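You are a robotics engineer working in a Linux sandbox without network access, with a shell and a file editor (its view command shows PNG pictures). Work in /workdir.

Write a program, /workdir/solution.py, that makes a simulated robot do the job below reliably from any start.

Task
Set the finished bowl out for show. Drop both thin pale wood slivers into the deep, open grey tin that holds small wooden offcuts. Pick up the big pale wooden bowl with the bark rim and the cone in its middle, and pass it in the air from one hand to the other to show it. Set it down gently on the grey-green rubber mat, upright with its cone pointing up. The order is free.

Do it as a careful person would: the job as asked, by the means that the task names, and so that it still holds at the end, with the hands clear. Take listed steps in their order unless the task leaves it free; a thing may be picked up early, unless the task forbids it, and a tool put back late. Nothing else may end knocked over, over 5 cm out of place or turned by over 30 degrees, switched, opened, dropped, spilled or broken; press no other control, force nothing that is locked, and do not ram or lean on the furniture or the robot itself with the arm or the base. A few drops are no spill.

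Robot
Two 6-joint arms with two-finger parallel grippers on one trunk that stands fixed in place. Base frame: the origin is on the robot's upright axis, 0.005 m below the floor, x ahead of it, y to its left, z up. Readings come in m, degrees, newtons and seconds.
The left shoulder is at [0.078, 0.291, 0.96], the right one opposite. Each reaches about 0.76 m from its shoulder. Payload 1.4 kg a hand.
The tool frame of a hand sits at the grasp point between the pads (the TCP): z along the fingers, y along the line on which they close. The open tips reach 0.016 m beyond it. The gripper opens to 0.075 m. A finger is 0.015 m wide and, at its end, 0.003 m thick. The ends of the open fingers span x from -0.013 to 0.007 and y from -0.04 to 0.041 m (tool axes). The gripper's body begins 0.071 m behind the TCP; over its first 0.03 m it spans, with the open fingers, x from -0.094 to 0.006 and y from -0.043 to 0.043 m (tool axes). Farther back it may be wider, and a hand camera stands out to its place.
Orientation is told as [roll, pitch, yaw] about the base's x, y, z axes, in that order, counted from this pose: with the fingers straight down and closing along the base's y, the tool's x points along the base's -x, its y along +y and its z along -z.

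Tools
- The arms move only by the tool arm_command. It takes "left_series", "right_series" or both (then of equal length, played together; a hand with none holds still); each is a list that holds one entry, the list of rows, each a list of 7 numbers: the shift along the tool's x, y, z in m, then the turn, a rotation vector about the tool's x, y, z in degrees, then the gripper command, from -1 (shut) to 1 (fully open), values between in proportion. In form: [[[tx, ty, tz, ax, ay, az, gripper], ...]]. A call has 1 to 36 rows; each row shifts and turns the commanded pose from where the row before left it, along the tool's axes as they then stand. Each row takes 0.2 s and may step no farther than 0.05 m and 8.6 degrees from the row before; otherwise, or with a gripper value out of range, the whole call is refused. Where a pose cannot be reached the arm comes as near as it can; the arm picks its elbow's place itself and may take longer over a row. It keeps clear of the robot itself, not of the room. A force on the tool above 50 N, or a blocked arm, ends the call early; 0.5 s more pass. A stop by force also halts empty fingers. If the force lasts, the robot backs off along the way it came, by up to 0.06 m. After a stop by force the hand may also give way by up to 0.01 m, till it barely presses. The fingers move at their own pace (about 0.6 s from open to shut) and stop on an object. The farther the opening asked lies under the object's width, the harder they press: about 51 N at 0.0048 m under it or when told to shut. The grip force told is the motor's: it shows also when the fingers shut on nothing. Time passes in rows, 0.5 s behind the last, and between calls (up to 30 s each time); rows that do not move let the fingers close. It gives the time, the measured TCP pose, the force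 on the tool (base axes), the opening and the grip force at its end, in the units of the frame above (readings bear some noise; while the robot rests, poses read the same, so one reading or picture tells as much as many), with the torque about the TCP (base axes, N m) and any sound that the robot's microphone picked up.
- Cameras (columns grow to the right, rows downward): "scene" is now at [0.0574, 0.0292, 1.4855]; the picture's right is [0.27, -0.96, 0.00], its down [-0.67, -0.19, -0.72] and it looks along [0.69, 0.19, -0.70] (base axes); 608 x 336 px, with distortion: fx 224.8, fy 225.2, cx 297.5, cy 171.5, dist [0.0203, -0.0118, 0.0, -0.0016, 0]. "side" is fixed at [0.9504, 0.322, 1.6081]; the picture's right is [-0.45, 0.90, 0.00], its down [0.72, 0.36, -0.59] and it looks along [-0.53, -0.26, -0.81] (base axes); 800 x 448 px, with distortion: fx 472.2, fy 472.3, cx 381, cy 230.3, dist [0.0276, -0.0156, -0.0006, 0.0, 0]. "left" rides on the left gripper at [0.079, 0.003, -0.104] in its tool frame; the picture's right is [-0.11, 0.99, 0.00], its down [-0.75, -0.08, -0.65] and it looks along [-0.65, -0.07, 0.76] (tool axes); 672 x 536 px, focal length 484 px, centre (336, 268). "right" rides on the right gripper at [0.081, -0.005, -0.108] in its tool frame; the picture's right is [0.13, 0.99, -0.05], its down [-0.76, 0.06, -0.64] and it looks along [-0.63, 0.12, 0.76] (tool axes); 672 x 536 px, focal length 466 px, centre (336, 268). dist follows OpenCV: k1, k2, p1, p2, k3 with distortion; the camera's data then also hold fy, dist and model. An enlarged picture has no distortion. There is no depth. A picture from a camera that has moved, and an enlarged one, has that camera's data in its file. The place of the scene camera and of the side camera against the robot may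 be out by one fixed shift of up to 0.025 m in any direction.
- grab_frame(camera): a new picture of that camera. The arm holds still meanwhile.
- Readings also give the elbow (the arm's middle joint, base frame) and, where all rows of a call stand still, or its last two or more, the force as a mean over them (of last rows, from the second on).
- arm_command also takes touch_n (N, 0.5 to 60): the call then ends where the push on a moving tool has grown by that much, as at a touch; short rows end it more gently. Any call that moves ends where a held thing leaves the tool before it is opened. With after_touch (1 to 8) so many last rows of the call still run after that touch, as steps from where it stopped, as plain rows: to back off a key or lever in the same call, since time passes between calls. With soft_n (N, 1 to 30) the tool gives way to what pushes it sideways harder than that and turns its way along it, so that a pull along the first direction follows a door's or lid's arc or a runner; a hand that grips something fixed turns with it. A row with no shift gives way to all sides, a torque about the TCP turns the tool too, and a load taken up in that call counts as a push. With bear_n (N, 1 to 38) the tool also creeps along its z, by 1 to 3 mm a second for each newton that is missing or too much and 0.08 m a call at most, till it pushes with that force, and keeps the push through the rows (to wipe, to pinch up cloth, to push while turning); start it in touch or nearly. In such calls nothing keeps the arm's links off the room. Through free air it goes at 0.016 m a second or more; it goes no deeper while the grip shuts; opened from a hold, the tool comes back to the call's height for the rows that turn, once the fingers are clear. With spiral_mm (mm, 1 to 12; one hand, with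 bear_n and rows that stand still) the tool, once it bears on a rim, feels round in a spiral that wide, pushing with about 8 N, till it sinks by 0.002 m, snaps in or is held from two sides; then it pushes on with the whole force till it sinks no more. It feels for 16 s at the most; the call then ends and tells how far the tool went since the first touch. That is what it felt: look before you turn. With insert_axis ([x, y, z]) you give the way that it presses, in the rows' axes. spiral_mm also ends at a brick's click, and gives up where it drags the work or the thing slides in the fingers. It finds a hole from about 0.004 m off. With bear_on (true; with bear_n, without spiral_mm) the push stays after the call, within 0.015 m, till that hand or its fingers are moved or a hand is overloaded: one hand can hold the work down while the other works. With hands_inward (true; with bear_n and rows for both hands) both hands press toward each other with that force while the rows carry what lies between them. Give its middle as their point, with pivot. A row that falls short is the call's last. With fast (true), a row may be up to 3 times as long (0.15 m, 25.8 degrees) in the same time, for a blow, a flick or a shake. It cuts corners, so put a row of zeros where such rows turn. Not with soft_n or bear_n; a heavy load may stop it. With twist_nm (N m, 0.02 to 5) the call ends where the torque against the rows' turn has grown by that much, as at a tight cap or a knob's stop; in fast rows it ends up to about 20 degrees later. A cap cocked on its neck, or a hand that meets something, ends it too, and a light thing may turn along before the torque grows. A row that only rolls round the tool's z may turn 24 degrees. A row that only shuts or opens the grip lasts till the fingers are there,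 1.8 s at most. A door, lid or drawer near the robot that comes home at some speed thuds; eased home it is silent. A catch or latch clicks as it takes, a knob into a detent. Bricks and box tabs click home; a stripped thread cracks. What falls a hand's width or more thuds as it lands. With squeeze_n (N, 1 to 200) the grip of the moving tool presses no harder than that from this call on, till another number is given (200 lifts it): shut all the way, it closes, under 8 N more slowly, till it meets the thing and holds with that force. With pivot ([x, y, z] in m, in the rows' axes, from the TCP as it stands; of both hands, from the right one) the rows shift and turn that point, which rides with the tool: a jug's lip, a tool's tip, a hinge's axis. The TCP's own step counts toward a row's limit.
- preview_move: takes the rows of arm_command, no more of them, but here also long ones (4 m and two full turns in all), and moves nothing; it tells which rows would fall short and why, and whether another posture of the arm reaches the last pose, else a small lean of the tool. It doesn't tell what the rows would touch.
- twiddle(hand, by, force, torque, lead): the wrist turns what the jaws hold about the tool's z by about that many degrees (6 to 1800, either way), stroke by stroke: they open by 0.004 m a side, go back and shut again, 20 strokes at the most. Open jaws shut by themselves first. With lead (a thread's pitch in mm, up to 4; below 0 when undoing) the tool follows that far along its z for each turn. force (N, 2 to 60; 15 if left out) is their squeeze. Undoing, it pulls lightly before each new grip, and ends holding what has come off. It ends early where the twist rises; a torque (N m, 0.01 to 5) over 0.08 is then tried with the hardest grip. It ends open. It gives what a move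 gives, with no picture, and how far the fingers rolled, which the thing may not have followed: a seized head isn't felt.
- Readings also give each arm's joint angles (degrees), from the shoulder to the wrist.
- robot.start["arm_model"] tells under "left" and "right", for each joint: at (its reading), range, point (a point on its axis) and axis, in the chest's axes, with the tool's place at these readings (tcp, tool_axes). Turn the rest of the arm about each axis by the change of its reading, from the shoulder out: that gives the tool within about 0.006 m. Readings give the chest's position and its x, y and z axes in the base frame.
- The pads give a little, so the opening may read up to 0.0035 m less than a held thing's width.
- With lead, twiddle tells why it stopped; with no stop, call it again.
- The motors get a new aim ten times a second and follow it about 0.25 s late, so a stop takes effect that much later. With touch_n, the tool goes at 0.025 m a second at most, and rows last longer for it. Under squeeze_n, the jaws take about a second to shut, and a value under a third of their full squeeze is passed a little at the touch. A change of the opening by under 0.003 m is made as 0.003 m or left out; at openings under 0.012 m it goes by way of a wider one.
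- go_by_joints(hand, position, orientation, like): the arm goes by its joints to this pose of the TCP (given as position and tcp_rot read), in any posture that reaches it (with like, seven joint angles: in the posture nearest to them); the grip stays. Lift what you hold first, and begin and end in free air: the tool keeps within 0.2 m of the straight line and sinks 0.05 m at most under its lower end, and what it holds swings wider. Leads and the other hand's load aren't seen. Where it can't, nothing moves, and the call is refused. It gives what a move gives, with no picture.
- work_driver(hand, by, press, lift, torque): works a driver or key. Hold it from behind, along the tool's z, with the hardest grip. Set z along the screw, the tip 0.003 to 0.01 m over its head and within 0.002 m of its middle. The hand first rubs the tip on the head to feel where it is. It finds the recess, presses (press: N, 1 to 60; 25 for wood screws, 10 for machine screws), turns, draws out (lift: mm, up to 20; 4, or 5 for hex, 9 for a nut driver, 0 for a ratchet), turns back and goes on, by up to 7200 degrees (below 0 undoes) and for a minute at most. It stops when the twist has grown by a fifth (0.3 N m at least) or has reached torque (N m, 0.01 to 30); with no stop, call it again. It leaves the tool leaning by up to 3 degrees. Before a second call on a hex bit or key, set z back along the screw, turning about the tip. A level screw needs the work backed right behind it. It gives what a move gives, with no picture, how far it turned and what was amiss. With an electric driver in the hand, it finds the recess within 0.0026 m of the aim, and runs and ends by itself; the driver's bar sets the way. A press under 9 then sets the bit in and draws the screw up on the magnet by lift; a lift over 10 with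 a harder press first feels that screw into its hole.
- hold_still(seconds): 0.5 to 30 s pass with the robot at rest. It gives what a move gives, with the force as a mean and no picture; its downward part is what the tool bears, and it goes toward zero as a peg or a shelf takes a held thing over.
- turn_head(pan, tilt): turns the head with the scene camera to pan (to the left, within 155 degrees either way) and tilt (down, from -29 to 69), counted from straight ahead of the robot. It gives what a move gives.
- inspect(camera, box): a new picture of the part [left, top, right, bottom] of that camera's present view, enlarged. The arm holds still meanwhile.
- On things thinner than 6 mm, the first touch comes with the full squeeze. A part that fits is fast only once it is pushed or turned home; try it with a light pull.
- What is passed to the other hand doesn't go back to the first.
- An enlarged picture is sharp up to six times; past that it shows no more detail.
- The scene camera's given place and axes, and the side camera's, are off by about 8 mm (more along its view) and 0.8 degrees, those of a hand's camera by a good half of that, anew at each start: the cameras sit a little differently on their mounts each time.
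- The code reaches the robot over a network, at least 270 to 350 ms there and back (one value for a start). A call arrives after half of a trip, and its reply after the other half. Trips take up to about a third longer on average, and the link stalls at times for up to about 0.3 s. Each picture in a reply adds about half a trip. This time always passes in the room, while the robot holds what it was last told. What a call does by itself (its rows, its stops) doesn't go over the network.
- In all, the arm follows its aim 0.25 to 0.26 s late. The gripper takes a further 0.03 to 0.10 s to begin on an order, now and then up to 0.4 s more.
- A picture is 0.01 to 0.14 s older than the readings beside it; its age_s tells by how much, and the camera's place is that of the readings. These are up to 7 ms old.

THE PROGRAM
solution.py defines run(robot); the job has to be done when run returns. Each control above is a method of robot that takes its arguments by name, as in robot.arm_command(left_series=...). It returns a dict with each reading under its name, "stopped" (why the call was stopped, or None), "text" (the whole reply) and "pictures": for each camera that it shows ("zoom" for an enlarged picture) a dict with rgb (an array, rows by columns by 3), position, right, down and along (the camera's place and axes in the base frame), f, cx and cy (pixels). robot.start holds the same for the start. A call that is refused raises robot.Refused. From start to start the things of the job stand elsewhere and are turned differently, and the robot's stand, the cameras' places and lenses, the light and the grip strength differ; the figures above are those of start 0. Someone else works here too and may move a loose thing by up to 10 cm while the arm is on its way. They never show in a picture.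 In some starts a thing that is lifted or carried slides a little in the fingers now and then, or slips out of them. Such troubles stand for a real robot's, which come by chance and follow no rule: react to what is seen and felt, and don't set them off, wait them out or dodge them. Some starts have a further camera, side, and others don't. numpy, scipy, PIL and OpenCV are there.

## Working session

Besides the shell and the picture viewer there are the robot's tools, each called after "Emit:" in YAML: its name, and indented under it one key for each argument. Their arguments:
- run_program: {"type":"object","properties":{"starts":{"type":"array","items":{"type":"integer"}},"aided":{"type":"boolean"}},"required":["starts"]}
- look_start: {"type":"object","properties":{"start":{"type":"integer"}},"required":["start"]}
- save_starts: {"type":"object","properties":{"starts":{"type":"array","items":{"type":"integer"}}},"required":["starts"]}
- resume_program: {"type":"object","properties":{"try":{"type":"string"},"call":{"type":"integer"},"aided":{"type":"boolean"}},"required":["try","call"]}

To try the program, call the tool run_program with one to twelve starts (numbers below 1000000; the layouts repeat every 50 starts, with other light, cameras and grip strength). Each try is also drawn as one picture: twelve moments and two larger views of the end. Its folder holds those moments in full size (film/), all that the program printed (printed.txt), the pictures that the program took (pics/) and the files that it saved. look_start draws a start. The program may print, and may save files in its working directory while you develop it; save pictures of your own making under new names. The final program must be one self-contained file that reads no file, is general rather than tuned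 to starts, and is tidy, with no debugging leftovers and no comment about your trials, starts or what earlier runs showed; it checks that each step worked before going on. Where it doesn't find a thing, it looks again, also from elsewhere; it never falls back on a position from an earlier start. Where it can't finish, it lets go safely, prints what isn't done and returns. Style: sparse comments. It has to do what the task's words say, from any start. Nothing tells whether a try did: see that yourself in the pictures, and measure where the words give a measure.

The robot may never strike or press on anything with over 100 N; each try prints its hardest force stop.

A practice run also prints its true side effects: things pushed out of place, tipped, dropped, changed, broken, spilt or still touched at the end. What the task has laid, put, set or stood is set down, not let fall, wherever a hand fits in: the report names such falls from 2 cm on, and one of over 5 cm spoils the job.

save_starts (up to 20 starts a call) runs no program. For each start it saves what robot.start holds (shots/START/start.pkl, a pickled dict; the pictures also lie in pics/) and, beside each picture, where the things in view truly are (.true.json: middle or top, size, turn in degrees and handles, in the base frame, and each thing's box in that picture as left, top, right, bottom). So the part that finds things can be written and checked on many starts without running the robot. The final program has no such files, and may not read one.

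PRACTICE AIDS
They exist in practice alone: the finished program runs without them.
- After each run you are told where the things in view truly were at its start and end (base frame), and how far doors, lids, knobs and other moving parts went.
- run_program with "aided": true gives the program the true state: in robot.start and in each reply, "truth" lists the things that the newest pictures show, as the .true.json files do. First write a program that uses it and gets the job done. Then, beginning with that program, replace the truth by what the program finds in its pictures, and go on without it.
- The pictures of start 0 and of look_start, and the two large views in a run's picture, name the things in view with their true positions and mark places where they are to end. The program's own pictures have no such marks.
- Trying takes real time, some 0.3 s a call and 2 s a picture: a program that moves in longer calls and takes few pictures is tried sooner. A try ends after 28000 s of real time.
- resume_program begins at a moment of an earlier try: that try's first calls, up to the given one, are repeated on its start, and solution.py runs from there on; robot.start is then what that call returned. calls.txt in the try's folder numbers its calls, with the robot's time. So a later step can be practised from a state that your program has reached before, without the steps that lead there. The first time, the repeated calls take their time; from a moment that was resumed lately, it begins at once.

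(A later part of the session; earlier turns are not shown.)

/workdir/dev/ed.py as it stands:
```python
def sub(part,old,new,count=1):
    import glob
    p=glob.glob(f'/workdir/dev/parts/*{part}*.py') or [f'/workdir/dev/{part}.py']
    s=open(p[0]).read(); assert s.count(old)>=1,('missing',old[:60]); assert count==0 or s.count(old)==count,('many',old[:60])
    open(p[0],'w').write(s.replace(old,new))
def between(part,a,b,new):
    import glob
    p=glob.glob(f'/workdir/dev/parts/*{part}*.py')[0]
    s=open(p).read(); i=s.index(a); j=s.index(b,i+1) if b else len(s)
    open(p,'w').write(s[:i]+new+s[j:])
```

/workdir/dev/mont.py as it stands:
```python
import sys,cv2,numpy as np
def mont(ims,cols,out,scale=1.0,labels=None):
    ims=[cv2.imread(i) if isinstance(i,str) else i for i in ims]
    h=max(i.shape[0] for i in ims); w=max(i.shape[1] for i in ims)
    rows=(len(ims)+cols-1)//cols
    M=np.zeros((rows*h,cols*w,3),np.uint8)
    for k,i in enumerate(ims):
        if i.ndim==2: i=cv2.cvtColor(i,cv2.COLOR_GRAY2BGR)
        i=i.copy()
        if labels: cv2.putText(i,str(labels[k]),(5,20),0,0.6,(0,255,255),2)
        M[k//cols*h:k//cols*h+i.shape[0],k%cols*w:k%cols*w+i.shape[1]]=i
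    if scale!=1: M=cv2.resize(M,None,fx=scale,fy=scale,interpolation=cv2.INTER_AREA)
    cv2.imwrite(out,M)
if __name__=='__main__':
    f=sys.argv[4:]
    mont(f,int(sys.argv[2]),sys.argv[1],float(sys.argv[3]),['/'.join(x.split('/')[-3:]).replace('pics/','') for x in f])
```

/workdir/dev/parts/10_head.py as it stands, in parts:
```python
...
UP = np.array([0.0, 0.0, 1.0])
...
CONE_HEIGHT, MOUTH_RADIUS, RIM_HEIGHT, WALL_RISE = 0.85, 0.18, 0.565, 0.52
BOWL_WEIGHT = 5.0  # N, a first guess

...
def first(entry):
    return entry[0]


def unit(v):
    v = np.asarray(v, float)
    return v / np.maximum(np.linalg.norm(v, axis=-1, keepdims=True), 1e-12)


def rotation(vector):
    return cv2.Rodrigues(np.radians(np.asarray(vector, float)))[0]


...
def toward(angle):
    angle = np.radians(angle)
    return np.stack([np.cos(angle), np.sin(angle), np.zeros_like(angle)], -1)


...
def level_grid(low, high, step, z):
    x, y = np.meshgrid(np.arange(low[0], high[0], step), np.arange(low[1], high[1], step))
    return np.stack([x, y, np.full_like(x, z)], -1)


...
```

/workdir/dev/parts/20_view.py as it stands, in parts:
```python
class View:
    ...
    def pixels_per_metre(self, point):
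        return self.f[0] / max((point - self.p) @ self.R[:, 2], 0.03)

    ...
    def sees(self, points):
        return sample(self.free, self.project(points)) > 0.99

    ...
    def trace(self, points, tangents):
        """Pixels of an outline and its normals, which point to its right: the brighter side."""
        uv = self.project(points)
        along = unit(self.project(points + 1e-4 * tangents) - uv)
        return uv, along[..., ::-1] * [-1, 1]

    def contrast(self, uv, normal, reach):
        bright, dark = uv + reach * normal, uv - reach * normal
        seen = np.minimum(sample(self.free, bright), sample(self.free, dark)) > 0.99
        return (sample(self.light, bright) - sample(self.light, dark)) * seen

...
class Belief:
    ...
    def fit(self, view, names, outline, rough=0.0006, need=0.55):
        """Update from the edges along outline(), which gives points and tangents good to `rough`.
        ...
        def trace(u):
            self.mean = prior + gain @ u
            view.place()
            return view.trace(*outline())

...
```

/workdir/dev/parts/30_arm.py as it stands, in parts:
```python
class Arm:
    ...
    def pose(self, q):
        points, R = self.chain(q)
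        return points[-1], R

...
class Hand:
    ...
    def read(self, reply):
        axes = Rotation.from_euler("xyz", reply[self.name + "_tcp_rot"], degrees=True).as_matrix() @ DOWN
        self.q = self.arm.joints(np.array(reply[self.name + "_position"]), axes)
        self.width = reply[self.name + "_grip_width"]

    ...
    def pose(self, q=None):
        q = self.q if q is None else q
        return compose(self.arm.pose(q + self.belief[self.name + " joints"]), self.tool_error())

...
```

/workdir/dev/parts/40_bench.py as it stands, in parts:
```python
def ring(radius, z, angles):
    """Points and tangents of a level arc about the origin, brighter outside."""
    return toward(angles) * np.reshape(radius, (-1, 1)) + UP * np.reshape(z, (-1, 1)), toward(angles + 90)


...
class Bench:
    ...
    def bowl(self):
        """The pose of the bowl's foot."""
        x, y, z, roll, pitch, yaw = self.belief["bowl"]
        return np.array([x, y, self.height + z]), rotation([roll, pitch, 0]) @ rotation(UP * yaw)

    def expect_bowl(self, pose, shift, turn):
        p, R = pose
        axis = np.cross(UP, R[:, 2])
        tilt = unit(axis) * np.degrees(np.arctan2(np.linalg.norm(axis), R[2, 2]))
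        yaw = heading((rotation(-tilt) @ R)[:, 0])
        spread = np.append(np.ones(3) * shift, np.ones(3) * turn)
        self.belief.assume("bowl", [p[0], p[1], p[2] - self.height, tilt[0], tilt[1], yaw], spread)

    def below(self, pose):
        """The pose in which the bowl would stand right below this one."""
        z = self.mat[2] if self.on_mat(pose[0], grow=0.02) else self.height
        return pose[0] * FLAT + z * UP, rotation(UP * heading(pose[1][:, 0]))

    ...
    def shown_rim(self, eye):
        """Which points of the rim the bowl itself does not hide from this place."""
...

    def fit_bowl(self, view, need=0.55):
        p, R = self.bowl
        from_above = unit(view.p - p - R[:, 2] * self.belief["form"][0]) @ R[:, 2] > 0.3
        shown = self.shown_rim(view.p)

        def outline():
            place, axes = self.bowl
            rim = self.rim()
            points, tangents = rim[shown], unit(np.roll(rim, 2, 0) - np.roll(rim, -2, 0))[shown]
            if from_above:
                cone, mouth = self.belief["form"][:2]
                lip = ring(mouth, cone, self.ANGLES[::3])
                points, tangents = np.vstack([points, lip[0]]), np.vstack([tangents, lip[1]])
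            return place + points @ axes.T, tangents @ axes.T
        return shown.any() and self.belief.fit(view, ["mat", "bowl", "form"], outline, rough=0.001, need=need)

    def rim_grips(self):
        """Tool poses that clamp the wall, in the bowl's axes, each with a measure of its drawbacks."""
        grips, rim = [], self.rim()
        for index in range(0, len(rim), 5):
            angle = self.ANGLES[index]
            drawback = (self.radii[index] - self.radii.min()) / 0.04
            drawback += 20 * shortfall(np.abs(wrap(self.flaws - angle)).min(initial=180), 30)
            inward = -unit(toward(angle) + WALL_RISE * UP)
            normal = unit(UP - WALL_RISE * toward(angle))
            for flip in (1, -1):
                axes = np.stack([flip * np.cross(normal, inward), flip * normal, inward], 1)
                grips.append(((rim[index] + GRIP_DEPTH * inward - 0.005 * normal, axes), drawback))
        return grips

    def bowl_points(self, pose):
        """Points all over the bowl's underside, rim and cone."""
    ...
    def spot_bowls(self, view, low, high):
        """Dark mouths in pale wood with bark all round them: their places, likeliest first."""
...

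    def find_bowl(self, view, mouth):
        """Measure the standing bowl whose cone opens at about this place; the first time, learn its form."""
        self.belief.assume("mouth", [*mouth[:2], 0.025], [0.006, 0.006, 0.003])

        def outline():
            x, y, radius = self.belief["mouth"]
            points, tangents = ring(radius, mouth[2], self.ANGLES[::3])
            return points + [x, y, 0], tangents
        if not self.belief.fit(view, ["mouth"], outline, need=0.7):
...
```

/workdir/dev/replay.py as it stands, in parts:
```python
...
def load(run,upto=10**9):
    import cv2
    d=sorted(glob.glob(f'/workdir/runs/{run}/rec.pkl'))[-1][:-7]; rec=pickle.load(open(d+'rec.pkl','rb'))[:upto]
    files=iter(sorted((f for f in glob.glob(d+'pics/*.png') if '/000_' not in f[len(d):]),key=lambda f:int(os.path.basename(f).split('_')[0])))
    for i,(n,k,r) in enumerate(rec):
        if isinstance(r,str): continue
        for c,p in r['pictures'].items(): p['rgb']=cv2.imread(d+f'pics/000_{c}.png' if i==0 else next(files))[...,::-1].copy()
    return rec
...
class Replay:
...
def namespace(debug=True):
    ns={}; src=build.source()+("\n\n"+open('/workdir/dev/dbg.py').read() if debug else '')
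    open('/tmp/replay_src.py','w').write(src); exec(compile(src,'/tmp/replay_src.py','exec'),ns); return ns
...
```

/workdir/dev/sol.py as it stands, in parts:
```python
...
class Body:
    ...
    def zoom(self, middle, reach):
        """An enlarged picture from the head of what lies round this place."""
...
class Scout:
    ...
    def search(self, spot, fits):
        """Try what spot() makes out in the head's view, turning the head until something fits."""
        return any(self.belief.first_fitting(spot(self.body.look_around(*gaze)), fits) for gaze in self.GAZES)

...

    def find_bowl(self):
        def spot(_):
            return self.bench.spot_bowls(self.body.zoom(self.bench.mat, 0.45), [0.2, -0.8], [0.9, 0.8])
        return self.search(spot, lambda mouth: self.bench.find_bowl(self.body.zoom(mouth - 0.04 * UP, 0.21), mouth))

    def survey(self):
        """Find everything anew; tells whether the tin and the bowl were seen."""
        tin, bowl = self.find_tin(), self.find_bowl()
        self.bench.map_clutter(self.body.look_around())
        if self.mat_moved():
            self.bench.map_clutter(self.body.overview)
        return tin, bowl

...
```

```bash
cd /workdir/dev && cat dbg.py && cat ed.py build.py summ.py && ls .. ../runs | head -80
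```

```text
# ---- development harness ----
import pickle, time, traceback, io, contextlib, os, sys
np.set_printoptions(suppress=True, precision=4, linewidth=220)
_OUT = []; _REC = []; _S = dict(t=0, n=0, truth=[], img=0, depth=0)
def _log(*a):
    _OUT.append(f"{_S['n']:3d} {_S['t']:5.0f} " + '  ' * _S['depth'] + ' '.join(str(x) for x in a))
def _mm(v): return '[' + ' '.join(f'{x*1000:.0f}' for x in v) + ']'
def _f(v, n=1): return '[' + ' '.join(f'{x:.{n}f}' for x in v) + ']'
class _Proxy:
    def __init__(s, r): s._r = r; s.start = r.start; s.Refused = r.Refused; _REC.append(('start', {}, r.start))
    def __getattr__(s, name):
        def call(**kw):
            try: rep = getattr(s._r, name)(**kw)
            except s.Refused as e:
                _log('REFUSED', name, e); _REC.append((name, kw, str(e))); raise
            _S['n'] += 1; _S['t'] = rep.get('time', _S['t']); _S['rep'] = rep if 'left_position' in rep else _S.get('rep')
            if rep.get('pictures'): _S['truth'] = rep.get('truth', [])
            odd = {k: v for k, v in rep.items() if not k.startswith(('left_', 'right_')) and 'joints allow' not in k and k not in ('time', 'text', 'pictures', 'truth', 'chest position', 'chest axes', 'head pan, tilt') and v}
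            if odd: _log('NOTE', name, odd.get('stopped') or odd)
            _REC.append((name, kw, rep)); return rep
        return call
def _true(name, near=None):
    T = [t for t in _S['truth'] if t['name'] == name]
    if not T: return None
    return min(T, key=lambda t: np.linalg.norm(np.array(t.get('centre', t.get('top'))) - near)) if near is not None else T[0]
def _short(r):
    if isinstance(r, Hand): return r.name
    if isinstance(r, np.ndarray): return _f(r, 3) if r.ndim == 1 and len(r) < 7 else (f'R(z{heading(r[:,2]):.0f},x{heading(r[:,0]):.0f})' if r.shape == (3, 3) else f'arr{r.shape}')
    if isinstance(r, (tuple, list)): return '(' + ','.join(_short(x) for x in r[:4]) + ')' if len(r) < 9 else f'list{len(r)}'
    if isinstance(r, (float, np.floating)): return f'{r:.3g}'
    return str(r) if isinstance(r, (int, str, bool, type(None), np.bool_, Exception)) else type(r).__name__
def _wrap(cls, name, enter=True, after=None):
    f = getattr(cls, name)
    def g(self, *a, **k):
        if enter: _log(name, _short(a)); _S['depth'] += 1
        t0 = time.process_time()
        try: r = f(self, *a, **k)
        finally:
            if enter: _S['depth'] -= 1
        if after: after(self, r, a, k)
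        elif not enter: _log(name, '->', _short(r), f'{time.process_time()-t0:.1f}s')
        return r
    setattr(cls, name, g)
def _after_move(body, r, legs, k):
    for leg in legs:
        h = leg.hand; p, R = h.pose(); pa, Ra = h.pose(h.aim); rep = _S['rep']
        _log('mv', h.name[0], _mm(p), 'e', _mm(p - pa), _f(rotation_vector(R @ Ra.T)), 'q', _f(h.q, 0), f"w{h.width*1000:.1f}/{rep[h.name+'_finger_force']:.0f}", 'F', _f(rep[h.name + '_ft_force'], 0), f'W{h.weight:.1f}/{h.borne():.1f}' if h.held and h.opening == 0 else '')
def _draw(view, pts, label):
    im = np.ascontiguousarray(view.rgb[..., ::-1]).astype(np.uint8); view.place()
    im[view.free < .5] = im[view.free < .5] // 4 * 3 + np.array([50, 0, 0], np.uint8)
    for u in (view.project(pts) if len(pts) else []):
        if np.abs(u).max() < 5000: cv2.circle(im, (int(u[0] * 16), int(u[1] * 16)), 12, (0, 0, 255), -1, cv2.LINE_AA, 4)
    _S['img'] += 1; cv2.imwrite(f"o{_S['n']:03d}_{_S['img']:03d}_{label}.jpg", im)
def _after_fit(B, r, a, k):
    view, names, outline = a[:3]
    if not names:
        if not r: _log('fit fingers FAILED', view.camera)
        return
    what = names[-1] if names[-1] != 'form' else 'bowl'; extra = ''
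    if what == 'mouth' and r: return
    h = B['mat'][2] - MAT_THICKNESS
    if what == 'mat' and _true('rubber mat'):
        t = _true('rubber mat'); extra = 'err ' + _mm(B['mat'][:3] - t.get('top', t.get('centre')))
    if what == 'tin' and _true('scrap tin'): extra = 'err ' + _mm(B['tin'][:2] - _true('scrap tin')['centre'][:2])
    if what == 'bowl':
        t = _true('volcano bowl'); extra = _mm(B['bowl'][:3]) + _f(B['bowl'][3:])
        if t: extra += ' true ' + _mm([*t['centre'][:2], t['centre'][2] - t['size'][2] / 2 - h]) + f" tilt {t['tilt']} yaw {t['yaw']}"
    _log('fit', what, view.camera, f'{r:.2f}' if r else 'FAILED', extra)
    _draw(view, outline()[0], what + ('' if r else '_FAIL'))
def _after_slivers(b, r, a, k):
    _log('slivers', a[0].camera, [(_mm(s[0]), round(s[1]), round(s[2] * 1000), _mm(s[0] - _true('wood sliver', s[0])['centre']) if _true('wood sliver') else '') for s in r])
    _draw(a[0], np.array([s[0] + toward(s[1]) * s[2] * t for s in r for t in np.linspace(-.5, .5, 9)]), 'slivers')
_wrap(Body, 'move', False, _after_move); _wrap(Belief, 'fit', False, _after_fit); _wrap(Bench, 'spot_slivers', False, _after_slivers)
_wrap(Bench, 'map_clutter', False, lambda b, r, a, k: _draw(a[0], b.clutter, 'clutter'))
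for _n in [n for n in vars(Job) if not n.startswith('_') and n not in ('planner', 'straight', 'bowl_hands', 'not_done', 'plan_pinch') and callable(getattr(Job, n))]: _wrap(Job, _n)
_wrap(Scout, 'survey')
_wrap(Job, 'plan_pinch', False); _wrap(Bench, 'track_mat', False, lambda b, r, a, k: r and _log('MAT MOVED'))
for _n in ('handover', 'aside'): _wrap(Planner, _n, False)
_run = run
def run(robot):
    try: _run(_Proxy(robot))
    except Exception:
        _log(traceback.format_exc()); print(traceback.format_exc()[-600:])
    finally:
        open('out.txt', 'w').write('\n'.join(_OUT) + '\n')
        if type(robot).__name__ != 'Replay': pickle.dump([(n, k, r if isinstance(r, str) else {**r, 'pictures': {c: {**p, 'rgb': None} for c, p in r['pictures'].items()}}) for n, k, r in _REC], open('rec.pkl', 'wb'))
def sub(part,old,new,count=1):
    import glob
    p=glob.glob(f'/workdir/dev/parts/*{part}*.py') or [f'/workdir/dev/{part}.py']
    s=open(p[0]).read(); assert s.count(old)>=1,('missing',old[:60]); assert count==0 or s.count(old)==count,('many',old[:60])
    open(p[0],'w').write(s.replace(old,new))
def between(part,a,b,new):
    import glob
    p=glob.glob(f'/workdir/dev/parts/*{part}*.py')[0]
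    s=open(p).read(); i=s.index(a); j=s.index(b,i+1) if b else len(s)
    open(p,'w').write(s[:i]+new+s[j:])
import glob,sys
def source():
    return "\n\n\n".join(open(f).read().strip("\n") for f in sorted(glob.glob('/workdir/dev/parts/*.py')))+"\n"
if __name__=='__main__':
    s=source()
    open('/workdir/dev/sol.py','w').write(s)
    if len(sys.argv)>1:
        if sys.argv[1]!='final':
            for f in sys.argv[1:]: s+="\n\n"+open('/workdir/dev/'+f).read()
        open('/workdir/solution.py','w').write(s)
    print(len(source().splitlines()),'lines')
import sys,re,glob
for pat in sys.argv[1:]:
  for d in sorted(glob.glob(f'/workdir/runs/{pat}*'),key=lambda d:[int(x) for x in re.findall(r'\d+',d)]):
    L=open(d+'/out.txt').read().splitlines(); out=[]
    num=lambda s:[float(x) for x in s.split()]
    pc=[re.search(r'-> \((.*?),(\w+),(.*?)\) ',l).groups() for l in L if 'plan_pinch ->' in l]
    hc=[re.search(r'-> \((.*?),',l).group(1) for l in L if 'handover ->' in l]
    F=[num(re.search(r'F \[(.*?)\]',l).group(1)) for l in L if ' mv ' in l]
    E=[num(re.search(r' e \[(.*?)\]',l).group(1)) for l in L if ' mv ' in l]
    sh={k:min([float(m.group(1)) for l in L for m in [re.search(f'fit {k} '+r'(\d\.\d\d)',l)] if m] or [9]) for k in('bowl scene','tin scene','tin right')}
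    tilt=max([int(m.group(1)) for l in L for m in [re.search(r'tilt (\d+)',l)] if m] or [-1])
    print(d.split('/')[-1],'pinch',' '.join(f'{c}{h[0]}' for c,h,a in pc),'hand',*hc,'F%.0f'%max(sum(x*x for x in f)**.5 for f in F),'e%.0f'%max(sum(x*x for x in f)**.5 for f in E),'sh',*sh.values(),'tilt',tilt)
    for l in L:
        if re.search('FAILED|NOTE|REFUSED|recover|MOVED|uncover|Error',l) and 'fingers FAILED' not in l: print('     ',re.sub(' +',' ',l)[:130])
..:
dev
pics
runs
shots
solution.py
start0

../runs:
003_start0
004_start0
005_start0
006_start2
007_start2
008_start1
008_start2
008_start3
008_start4
008_start5
008_start6
009_start0
010_start0
011_start1
011_start2
011_start3
011_start4
012_start10
012_start11
012_start12
012_start5
012_start6
012_start7
012_start8
012_start9
```

```bash
cd /workdir/dev && cat replay.py truth.py; sed -n '/^ *10[0-9]/,$p' ../runs/012_start12/out.txt | cut -c1-220 | head -120
```

```text
"""python replay.py RUN : run the present parts against a recording (as long as the calls match)."""
import sys,pickle,glob,os,shutil
import build
def load(run,upto=10**9):
    import cv2
    d=sorted(glob.glob(f'/workdir/runs/{run}/rec.pkl'))[-1][:-7]; rec=pickle.load(open(d+'rec.pkl','rb'))[:upto]
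    files=iter(sorted((f for f in glob.glob(d+'pics/*.png') if '/000_' not in f[len(d):]),key=lambda f:int(os.path.basename(f).split('_')[0])))
    for i,(n,k,r) in enumerate(rec):
        if isinstance(r,str): continue
        for c,p in r['pictures'].items(): p['rgb']=cv2.imread(d+f'pics/000_{c}.png' if i==0 else next(files))[...,::-1].copy()
    return rec
class End(BaseException): pass
class Replay:
    replay=True
    class Refused(Exception): pass
    def __init__(s,run):
        s.rec=load(run); s.start=s.rec[0][2]; s.i=0
    def __getattr__(s,name):
        def call(**kw):
            s.i+=1
            if s.i>=len(s.rec) or s.rec[s.i][0]!=name: raise End(f'diverged at {s.i}: {name}')
            if isinstance(s.rec[s.i][2],str): raise s.Refused(s.rec[s.i][2])
            return s.rec[s.i][2]
        return call
def namespace(debug=True):
    ns={}; src=build.source()+("\n\n"+open('/workdir/dev/dbg.py').read() if debug else '')
    open('/tmp/replay_src.py','w').write(src); exec(compile(src,'/tmp/replay_src.py','exec'),ns); return ns
if __name__=='__main__':
    ns=namespace(); r=Replay(sys.argv[1]); shutil.rmtree('/tmp/rp',ignore_errors=True); os.makedirs('/tmp/rp'); os.chdir('/tmp/rp')
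    try: ns['run'](r)
    except End as e: print(e)
import json,pickle,glob
import numpy as np
def truth(s):
    out={}
    for c in ['scene','side','left','right']:
        try: t=json.load(open(f'/workdir/shots/{s}/pics/000_{c}.true.json'))
        except FileNotFoundError: continue
        for th in t['things']:
            if 'centre' in th: out[(th['name'],tuple(th['centre']))]=th
    return list(out.values())
if __name__=='__main__':
  names=set()
  for s in range(40):
    T=truth(s); d=pickle.load(open(f'/workdir/shots/{s}/start.pkl','rb'))
    print(s,list(d['pictures']),d['head pan, tilt'],d['left_position'],d['right_position'],d['chest position'])
    for th in sorted(T,key=lambda t:t['name']):
        names.add(th['name'])
        if 'stub' in th['name']: continue
        print('    ',th['name'],th['centre'],th['size'],th['yaw'],th['tilt'],th['foot_top_z'])
  print(names)
100   170         fit bowl scene 0.96 [519 303 14][-3.2 4.4 2.9] true [523 310 16] tilt 5 yaw -83.0
100   170       carry (left,([0.530 0.300 0.908],R(z0,x1)))
101   174         mv l [420 342 967] e [1 4 -7] [-0.2 1.0 1.1] q [-29 -5 137 0 52 55] w11.2/55 F [-0 -0 -10] W7.7/7.9
102   174         fit bowl scene 0.94 [530 308 42][-0.1 1.0 2.5] true [530 312 43] tilt 1 yaw -84.0
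102   174     carry (left,([0.528 0.122 0.929],R(z0,x-45)))
103   178       NOTE arm_command stopped in row 10 (left hand): the held thing left the tool; the commanded pose is now the measured one
104   179   recover (a move was cut short: stopped in row 10 (left hand): the held thing left the tool; the commanded pose is now the measured one)
104   179     let_go (left)
104   179       withdraw (left)
105   182         mv l [400 326 1051] e [-0 -1 -5] [-0.1 0.6 0.1] q [-32 3 111 38 25 20] w0.0/42 F [-0 -2 -2] W0.0/0.2
105   182         park (left)
106   186           mv l [153 481 1070] e [-1 -2 -1] [-0.2 0.2 -0.1] q [-65 -20 100 78 90 0] w0.0/42 F [-1 2 3] W0.0/0.4
106   186     let_go (right)
106   186     let_go (left)
106   186     let_go (right)
106   186     let_go (left)
106   186     let_go (right)
106   186   survey ()
108   186     fit tin scene 0.95 err [-2 -7]
111   186     fit mouth scene FAILED 
112   186     fit mouth scene FAILED 
115   186     fit mouth scene FAILED 
122   193     fit mouth scene FAILED 
123   193     fit mouth scene FAILED 
124   193     fit mouth scene FAILED 
129   199     fit mouth scene FAILED 
130   199     fit mouth scene FAILED 
133   199     fit mouth scene FAILED 
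138   205     fit mouth scene FAILED 
139   205     fit mouth scene FAILED 
140   205     fit mouth scene FAILED 
142   205     fit mouth scene FAILED 
146   211     fit mat scene 0.98 err [-3 -5 -3]
146   211 recover (the bowl was not found standing)
146   211   let_go (left)
146   211   let_go (right)
146   211   let_go (left)
146   211   let_go (right)
146   211   let_go (left)
146   211   let_go (right)
```

```bash
cd /workdir/runs/012_start12 && ls | head -100 | tr '\n' ' '; ls pics | tr '\n' ' '; cd /workdir/dev && python mont.py /tmp/m.jpg 3 0.7 ../runs/012_start12/o11[0-9]*
```

```text
calls.txt film film.png o004_001_mat.jpg o008_002_mat.jpg o008_003_mat.jpg o010_004_tin.jpg o013_005_bowl.jpg o014_006_clutter.jpg o015_007_mat.jpg o017_008_slivers.jpg o020_009_mat.jpg o020_010_slivers.jpg o023_011_mat.jpg o023_012_slivers.jpg o028_013_mat.jpg o028_014_slivers.jpg o033_015_tin.jpg o036_016_tin.jpg o042_017_tin.jpg o045_018_bowl.jpg o046_019_clutter.jpg o047_020_mat.jpg o049_021_slivers.jpg o052_022_mat.jpg o052_023_slivers.jpg o055_024_mat.jpg o055_025_slivers.jpg o060_026_mat.jpg o060_027_slivers.jpg o065_028_tin.jpg o068_029_tin.jpg o074_030_tin.jpg o077_031_bowl.jpg o078_032_clutter.jpg o079_033_mat.jpg o081_034_slivers.jpg o083_035_tin.jpg o086_036_bowl.jpg o087_037_clutter.jpg o088_038_mat.jpg o091_039_bowl.jpg o092_040_bowl.jpg o095_041_bowl.jpg o096_042_bowl.jpg o100_043_bowl.jpg o102_044_bowl.jpg o108_045_tin.jpg o111_046_mouth_FAIL.jpg o112_047_mouth_FAIL.jpg o115_048_mouth_FAIL.jpg o122_049_mouth_FAIL.jpg o123_050_mouth_FAIL.jpg o124_051_mouth_FAIL.jpg o129_052_mouth_FAIL.jpg o130_053_mouth_FAIL.jpg o133_054_mouth_FAIL.jpg o138_055_mouth_FAIL.jpg o139_056_mouth_FAIL.jpg o140_057_mouth_FAIL.jpg o142_058_mouth_FAIL.jpg o145_059_clutter.jpg o146_060_mat.jpg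 out.txt pics printed.txt rec.pkl solution.py 000_left.json 000_left.png 000_right.json 000_right.png 000_scene.json 000_scene.png 000_side.json 000_side.png 004_scene.json 004_scene.png 005_zoom.json 005_zoom.png 008_left.json 008_left.png 009_right.json 009_right.png 012_scene.json 012_scene.png 013_zoom.json 013_zoom.png 014_scene.json 014_scene.png 015_zoom.json 015_zoom.png 016_zoom.json 016_zoom.png 017_scene.json 017_scene.png 018_zoom.json 018_zoom.png 019_scene.json 019_scene.png 020_zoom.json 020_zoom.png 024_right.json 024_right.png 028_right.json 028_right.png 034_right.json 034_right.png 041_right.json 041_right.png 045_right.json 045_right.png 052_scene.json 052_scene.png 053_zoom.json 053_zoom.png 054_scene.json 054_scene.png 055_zoom.json 055_zoom.png 056_zoom.json 056_zoom.png 057_scene.json 057_scene.png 058_zoom.json 058_zoom.png 059_scene.json 059_scene.png 060_zoom.json 060_zoom.png 064_right.json 064_right.png 068_right.json 068_right.png 074_right.json 074_right.png 081_right.json 081_right.png 085_right.json 085_right.png 092_scene.json 092_scene.png 093_zoom.json 093_zoom.png 094_scene.json 094_scene.png 095_zoom.json 095_zoom.png 096_zoom.json 096_zoom.png 097_scene.json 097_scene.png 098_zoom.json 098_zoom.png 099_scene.json 099_scene.png 100_zoom.json 100_zoom.png 101_scene.json 101_scene.png 102_zoom.json 102_zoom.png 103_scene.json 103_scene.png 104_zoom.json 104_zoom.png 105_zoom.json 105_zoom.png 106_scene.json 106_scene.png 107_zoom.json 107_zoom.png 111_zoom.json 111_zoom.png 112_left.json 112_left.png 115_zoom.json 115_zoom.png 116_left.json 116_left.png 121_zoom.json 121_zoom.png 124_zoom.json 124_zoom.png 130_scene.json 130_scene.png 131_zoom.json 131_zoom.png 132_scene.json 132_scene.png 133_zoom.json 133_zoom.png 134_zoom.json 134_zoom.png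 135_zoom.json 135_zoom.png 136_zoom.json 136_zoom.png 137_zoom.json 137_zoom.png 138_zoom.json 138_zoom.png 139_zoom.json 139_zoom.png 141_scene.json 141_scene.png 142_zoom.json 142_zoom.png 143_zoom.json 143_zoom.png 144_zoom.json 144_zoom.png 145_zoom.json 145_zoom.png 146_zoom.json 146_zoom.png 147_zoom.json 147_zoom.png 148_zoom.json 148_zoom.png 150_scene.json 150_scene.png 151_zoom.json 151_zoom.png 152_zoom.json 152_zoom.png 153_zoom.json 153_zoom.png 154_zoom.json 154_zoom.png 155_zoom.json 155_zoom.png 156_zoom.json 156_zoom.png 157_zoom.json 157_zoom.png 159_scene.json 159_scene.png 160_zoom.json 160_zoom.png 161_zoom.json 161_zoom.png 162_zoom.json 162_zoom.png 163_zoom.json 163_zoom.png 164_zoom.json 164_zoom.png 165_zoom.json 165_zoom.png 166_zoom.json 166_zoom.png 168_scene.json 168_scene.png 169_zoom.json 169_zoom.png 
```

View /tmp/m.jpg

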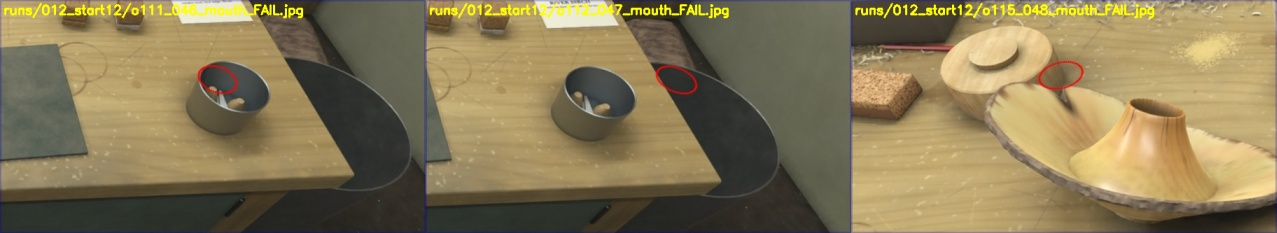

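```bash
cd /workdir/dev && python mont.py /tmp/m.jpg 2 1 ../runs/012_start12/pics/13[3-9]_zoom.png ../runs/012_start12/pics/132_scene.png; python - <<'E'
import pickle
rec=pickle.load(open('/workdir/runs/012_start12/rec.pkl','rb'))
for i,(n,k,r) in enumerate(rec):
    if i in(102,107,109,110,113,114,145) and not isinstance(r,str):
        print(i,n,[t for t in r.get('truth',[]) if 'volcano' in t['name']])
E
```

```text
102 inspect [{'name': 'volcano bowl', 'centre': [0.53, 0.312, 0.966], 'size': [0.362, 0.273, 0.131], 'yaw': -84.0, 'tilt': 1, 'foot_top_z': [0.898, 1.034]}]
107 grab_frame [{'name': 'volcano bowl', 'centre': [0.558, 0.24, 0.932], 'size': [0.362, 0.273, 0.131], 'yaw': -104.0, 'tilt': 33, 'foot_top_z': [0.773, 1.091]}]
109 grab_frame [{'name': 'volcano bowl', 'centre': [0.558, 0.24, 0.932], 'size': [0.362, 0.273, 0.131], 'yaw': -104.0, 'tilt': 33, 'foot_top_z': [0.773, 1.091]}]
110 inspect [{'name': 'volcano bowl', 'centre': [0.558, 0.24, 0.932], 'size': [0.362, 0.273, 0.131], 'yaw': -104.0, 'tilt': 33, 'foot_top_z': [0.773, 1.091]}]
113 inspect [{'name': 'volcano bowl', 'centre': [0.558, 0.24, 0.932], 'size': [0.362, 0.273, 0.131], 'yaw': -104.0, 'tilt': 33, 'foot_top_z': [0.773, 1.091]}]
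114 inspect [{'name': 'volcano bowl', 'centre': [0.558, 0.24, 0.932], 'size': [0.362, 0.273, 0.131], 'yaw': -104.0, 'tilt': 33, 'foot_top_z': [0.773, 1.091]}]
145 grab_frame [{'name': 'volcano bowl', 'centre': [0.558, 0.24, 0.932], 'size': [0.362, 0.273, 0.131], 'yaw': -104.0, 'tilt': 33, 'foot_top_z': [0.773, 1.091]}]
```

View /tmp/m.jpg

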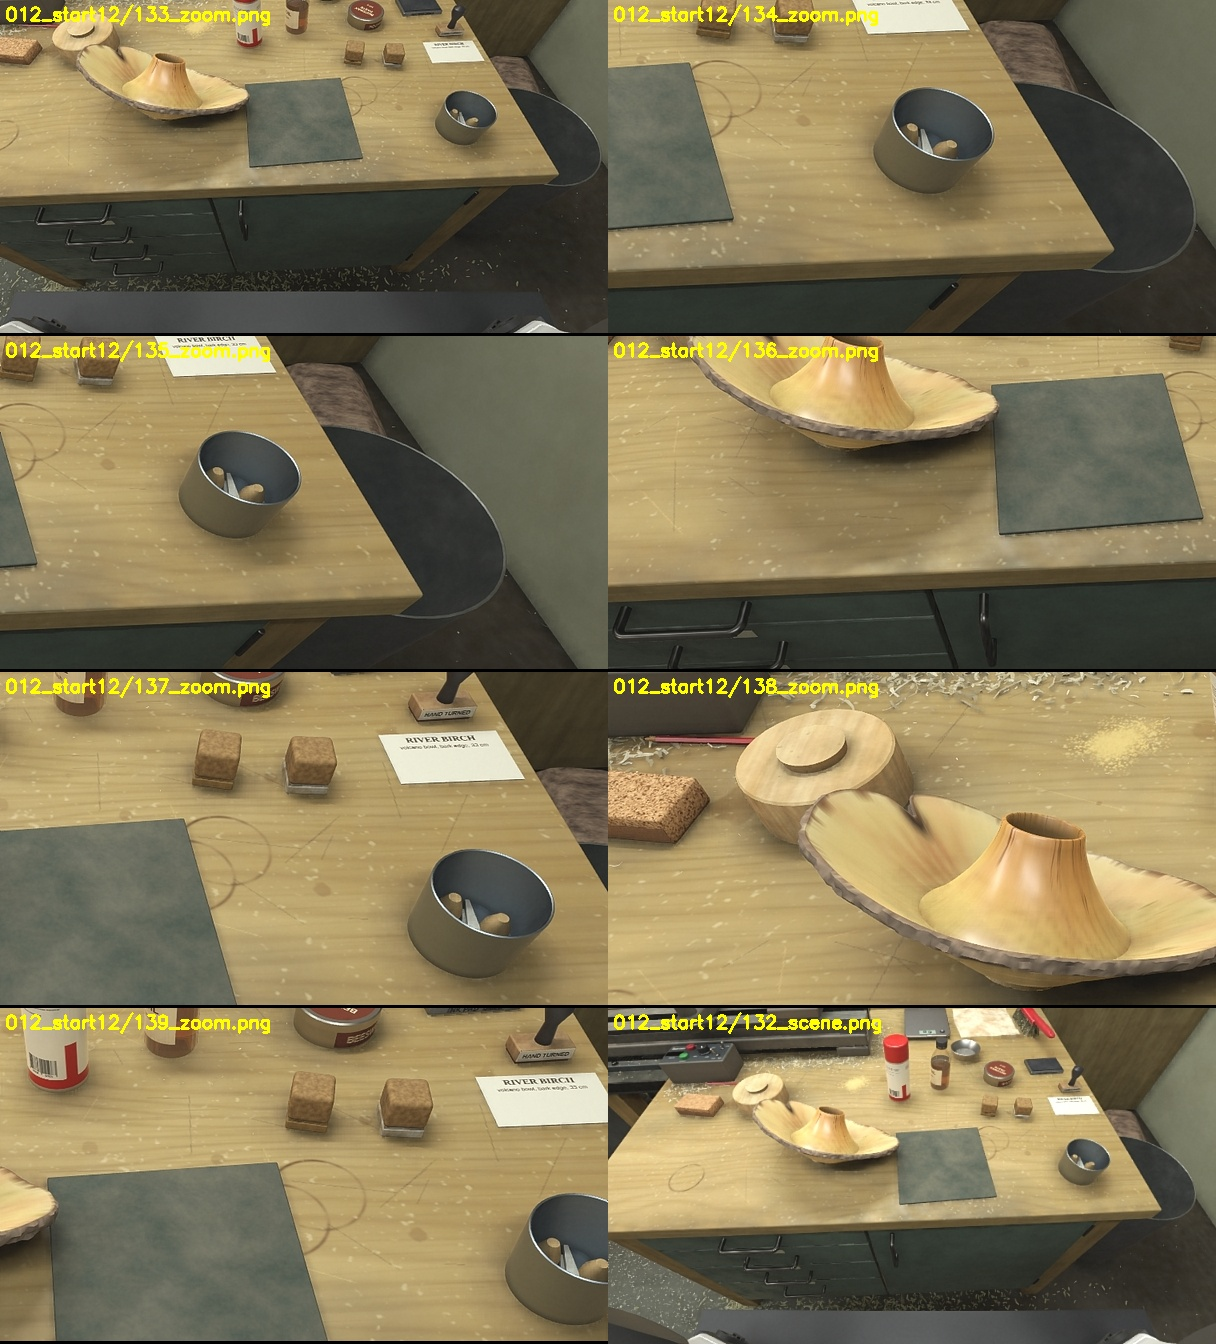

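```bash
cd /workdir/dev && cp -r parts parts_012 && python - <<'E'
from ed import *
sub('head','BOWL_WEIGHT = 5.0','LYING_TILT, FOOT_RADIUS = 32, 0.037\nBOWL_WEIGHT = 5.0')
between('bench','    def fit_bowl','    def rim_grips','''    def bowl_outline(self, shown, with_mouth):
        """Points and tangents of this part of the rim, and of the cone's mouth, in the bowl's own axes."""
        cone, mouth = self.belief["form"][:2]
        rim = self.rim()
        outline = np.array([rim, unit(np.roll(rim, 2, 0) - np.roll(rim, -2, 0))])[:, shown]
        return np.hstack([outline, ring(mouth, cone, self.ANGLES[::3])]) if with_mouth else outline

    def fit_bowl(self, view, need=0.55):
        p, R = self.bowl
        from_above = unit(view.p - p - R[:, 2] * self.belief["form"][0]) @ R[:, 2] > 0.3
        shown = self.shown_rim(view.p)

        def outline():
            place, axes = self.bowl
            points, tangents = self.bowl_outline(shown, from_above) @ axes.T
            return place + points, tangents
        return shown.any() and self.belief.fit(view, ["mat", "bowl", "form"], outline, rough=0.001, need=need)

    def spot_lying_bowls(self, view):
        """Poses near its last one in which the bowl may lie on its wall, likeliest first."""
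        p, R = self.below(self.bowl)
        feet = level_grid(p - 0.15, p + 0.15, 0.006, p[2] + FOOT_RADIUS * np.sin(np.radians(LYING_TILT))).reshape(-1, 3)
        outline, reach, found = self.bowl_outline(slice(None), True)[:, ::5], 0.004 * view.pixels_per_metre(p), []
        for way, turn in itertools.product(range(0, 360, 15), range(-40, 41, 10)):
            axes = rotation(LYING_TILT * toward(way)) @ rotation(UP * turn) @ R
            points, tangents = outline @ axes.T
            score = np.clip(view.contrast(*view.trace(feet[:, None] + points, tangents), reach), 0, 0.3).mean(1)
            found.append((score.max(), (feet[score.argmax()], axes)))
        return [pose for _, pose in sorted(found, key=first, reverse=True)[:4]]

''')
between('scout','    def find_bowl','    def survey','''    def find_bowl(self):
        def spot(_):
            return self.bench.spot_bowls(self.body.zoom(self.bench.mat, 0.45), [0.2, -0.8], [0.9, 0.8])
        return self.search(spot, lambda mouth: self.bench.find_bowl(self.body.zoom(mouth - 0.04 * UP, 0.21), mouth))

''')
E
cat > /tmp/t.py <<'E'
import sys; sys.path.insert(0,'/workdir/dev')
import replay,os,time,numpy as np
ns=replay.namespace(); r=replay.Replay('012_start12'); full=r.rec; r.rec=full[:111]
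os.makedirs('/tmp/rp',exist_ok=True); os.chdir('/tmp/rp'); os.system('rm -f /tmp/rp/*')
jobs=[]; J=ns['Job']; i0=J.__init__
def init(s,rb): i0(s,rb); jobs.append(s)
J.__init__=init
try: ns['run'](r)
except replay.End as e: print(e)
j=jobs[0]; b=j.bench; h=j.hands[0]
import pickle
print(b.bowl)
h.read(full[103][2]); pose=ns['compose'](h.pose(),h.held); print('at slip',pose[0],ns['heading'](pose[1][:,0])); h.read(full[106][2])
os.system('rm -f /tmp/rp/*')
for i in range(107,146):
    if full[i][0]!='inspect': continue
    v=ns['View'](full[i][2]['pictures']['zoom'],j.belief,'scene')
    b.expect_bowl(pose,0.01,3)
    if v.sees(b.bowl_points(pose)).mean()<0.9: continue
    t=time.time(); c=b.spot_lying_bowls(v); print(i,'ppm',v.pixels_per_metre(pose[0]),time.time()-t)
    for p in c:
        saved=j.belief.mean.copy(),j.belief.cov.copy()
        b.expect_bowl(p,0.008,5); s0=j.belief['bowl'].copy(); f=b.fit_bowl(v,need=0.5); print('  ',s0,f,j.belief['bowl'],b.bowl[0]+0.0655*b.bowl[1][:,2])
        j.belief.mean,j.belief.cov=saved
E
python /tmp/t.py
```

```text
Setback: a move was cut short: stopped in row 10 (left hand): the held thing left the tool; the commanded pose is now the measured one.
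diverged at 111: inspect
(array([0.5306, 0.3083, 0.899 ]), array([[ 0.9989, -0.0439,  0.0172],
       [ 0.0438,  0.999 ,  0.0019],
       [-0.0172, -0.0011,  0.9999]]))
at slip [0.5379 0.1927 0.9883] -26.69219065358495
128 ppm 648.0884058128896 2.703994035720825
   [  0.5259   0.2467   0.0196  16.      27.7128 -16.6922] 0.9577464788732394 [  0.5284   0.2504   0.02    17.463   27.9993 -16.1812] [0.5587 0.2315 0.9324]
   [  0.5259   0.2467   0.0196  16.      27.7128 -26.6922] 0.891156462585034 [  0.5289   0.2494   0.0194  17.0516  27.8496 -18.3678] [0.559  0.2309 0.9319]
   [  0.5259   0.2467   0.0196  16.      27.7128 -36.6922] 0.756578947368421 [  0.5251   0.2452   0.024   16.1072  27.5569 -28.2232] [0.555  0.2277 0.9368]
   [  0.5259   0.2467   0.0196  16.      27.7128 -46.6922] 0.717948717948718 [  0.5224   0.244    0.0263  15.7793  27.7354 -32.2976] [0.5525 0.2269 0.9391]
137 ppm 672.6559575590749 2.75726056098938
   [  0.5319   0.2527   0.0196  16.      27.7128 -16.6922] 0.9723502304147466 [  0.5328   0.2537   0.0183  17.5549  27.6919 -15.885 ] [0.5627 0.2347 0.9307]
   [  0.5319   0.2527   0.0196  16.      27.7128 -26.6922] 0.9592760180995475 [  0.5321   0.253    0.0192  17.3166  27.651  -17.8952] [0.562  0.2342 0.9316]
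   [  0.5319   0.2527   0.0196  16.      27.7128 -36.6922] 0.8552036199095022 [  0.5299   0.2508   0.0212  16.5734  27.6009 -22.8166] [0.5598 0.2328 0.9338]
   [ 0.5319  0.2467  0.0196 16.     27.7128 -6.6922] 0.9626168224299065 [  0.5324   0.2532   0.0185  17.5908  27.7677 -15.1803] [0.5624 0.2341 0.931 ]
```

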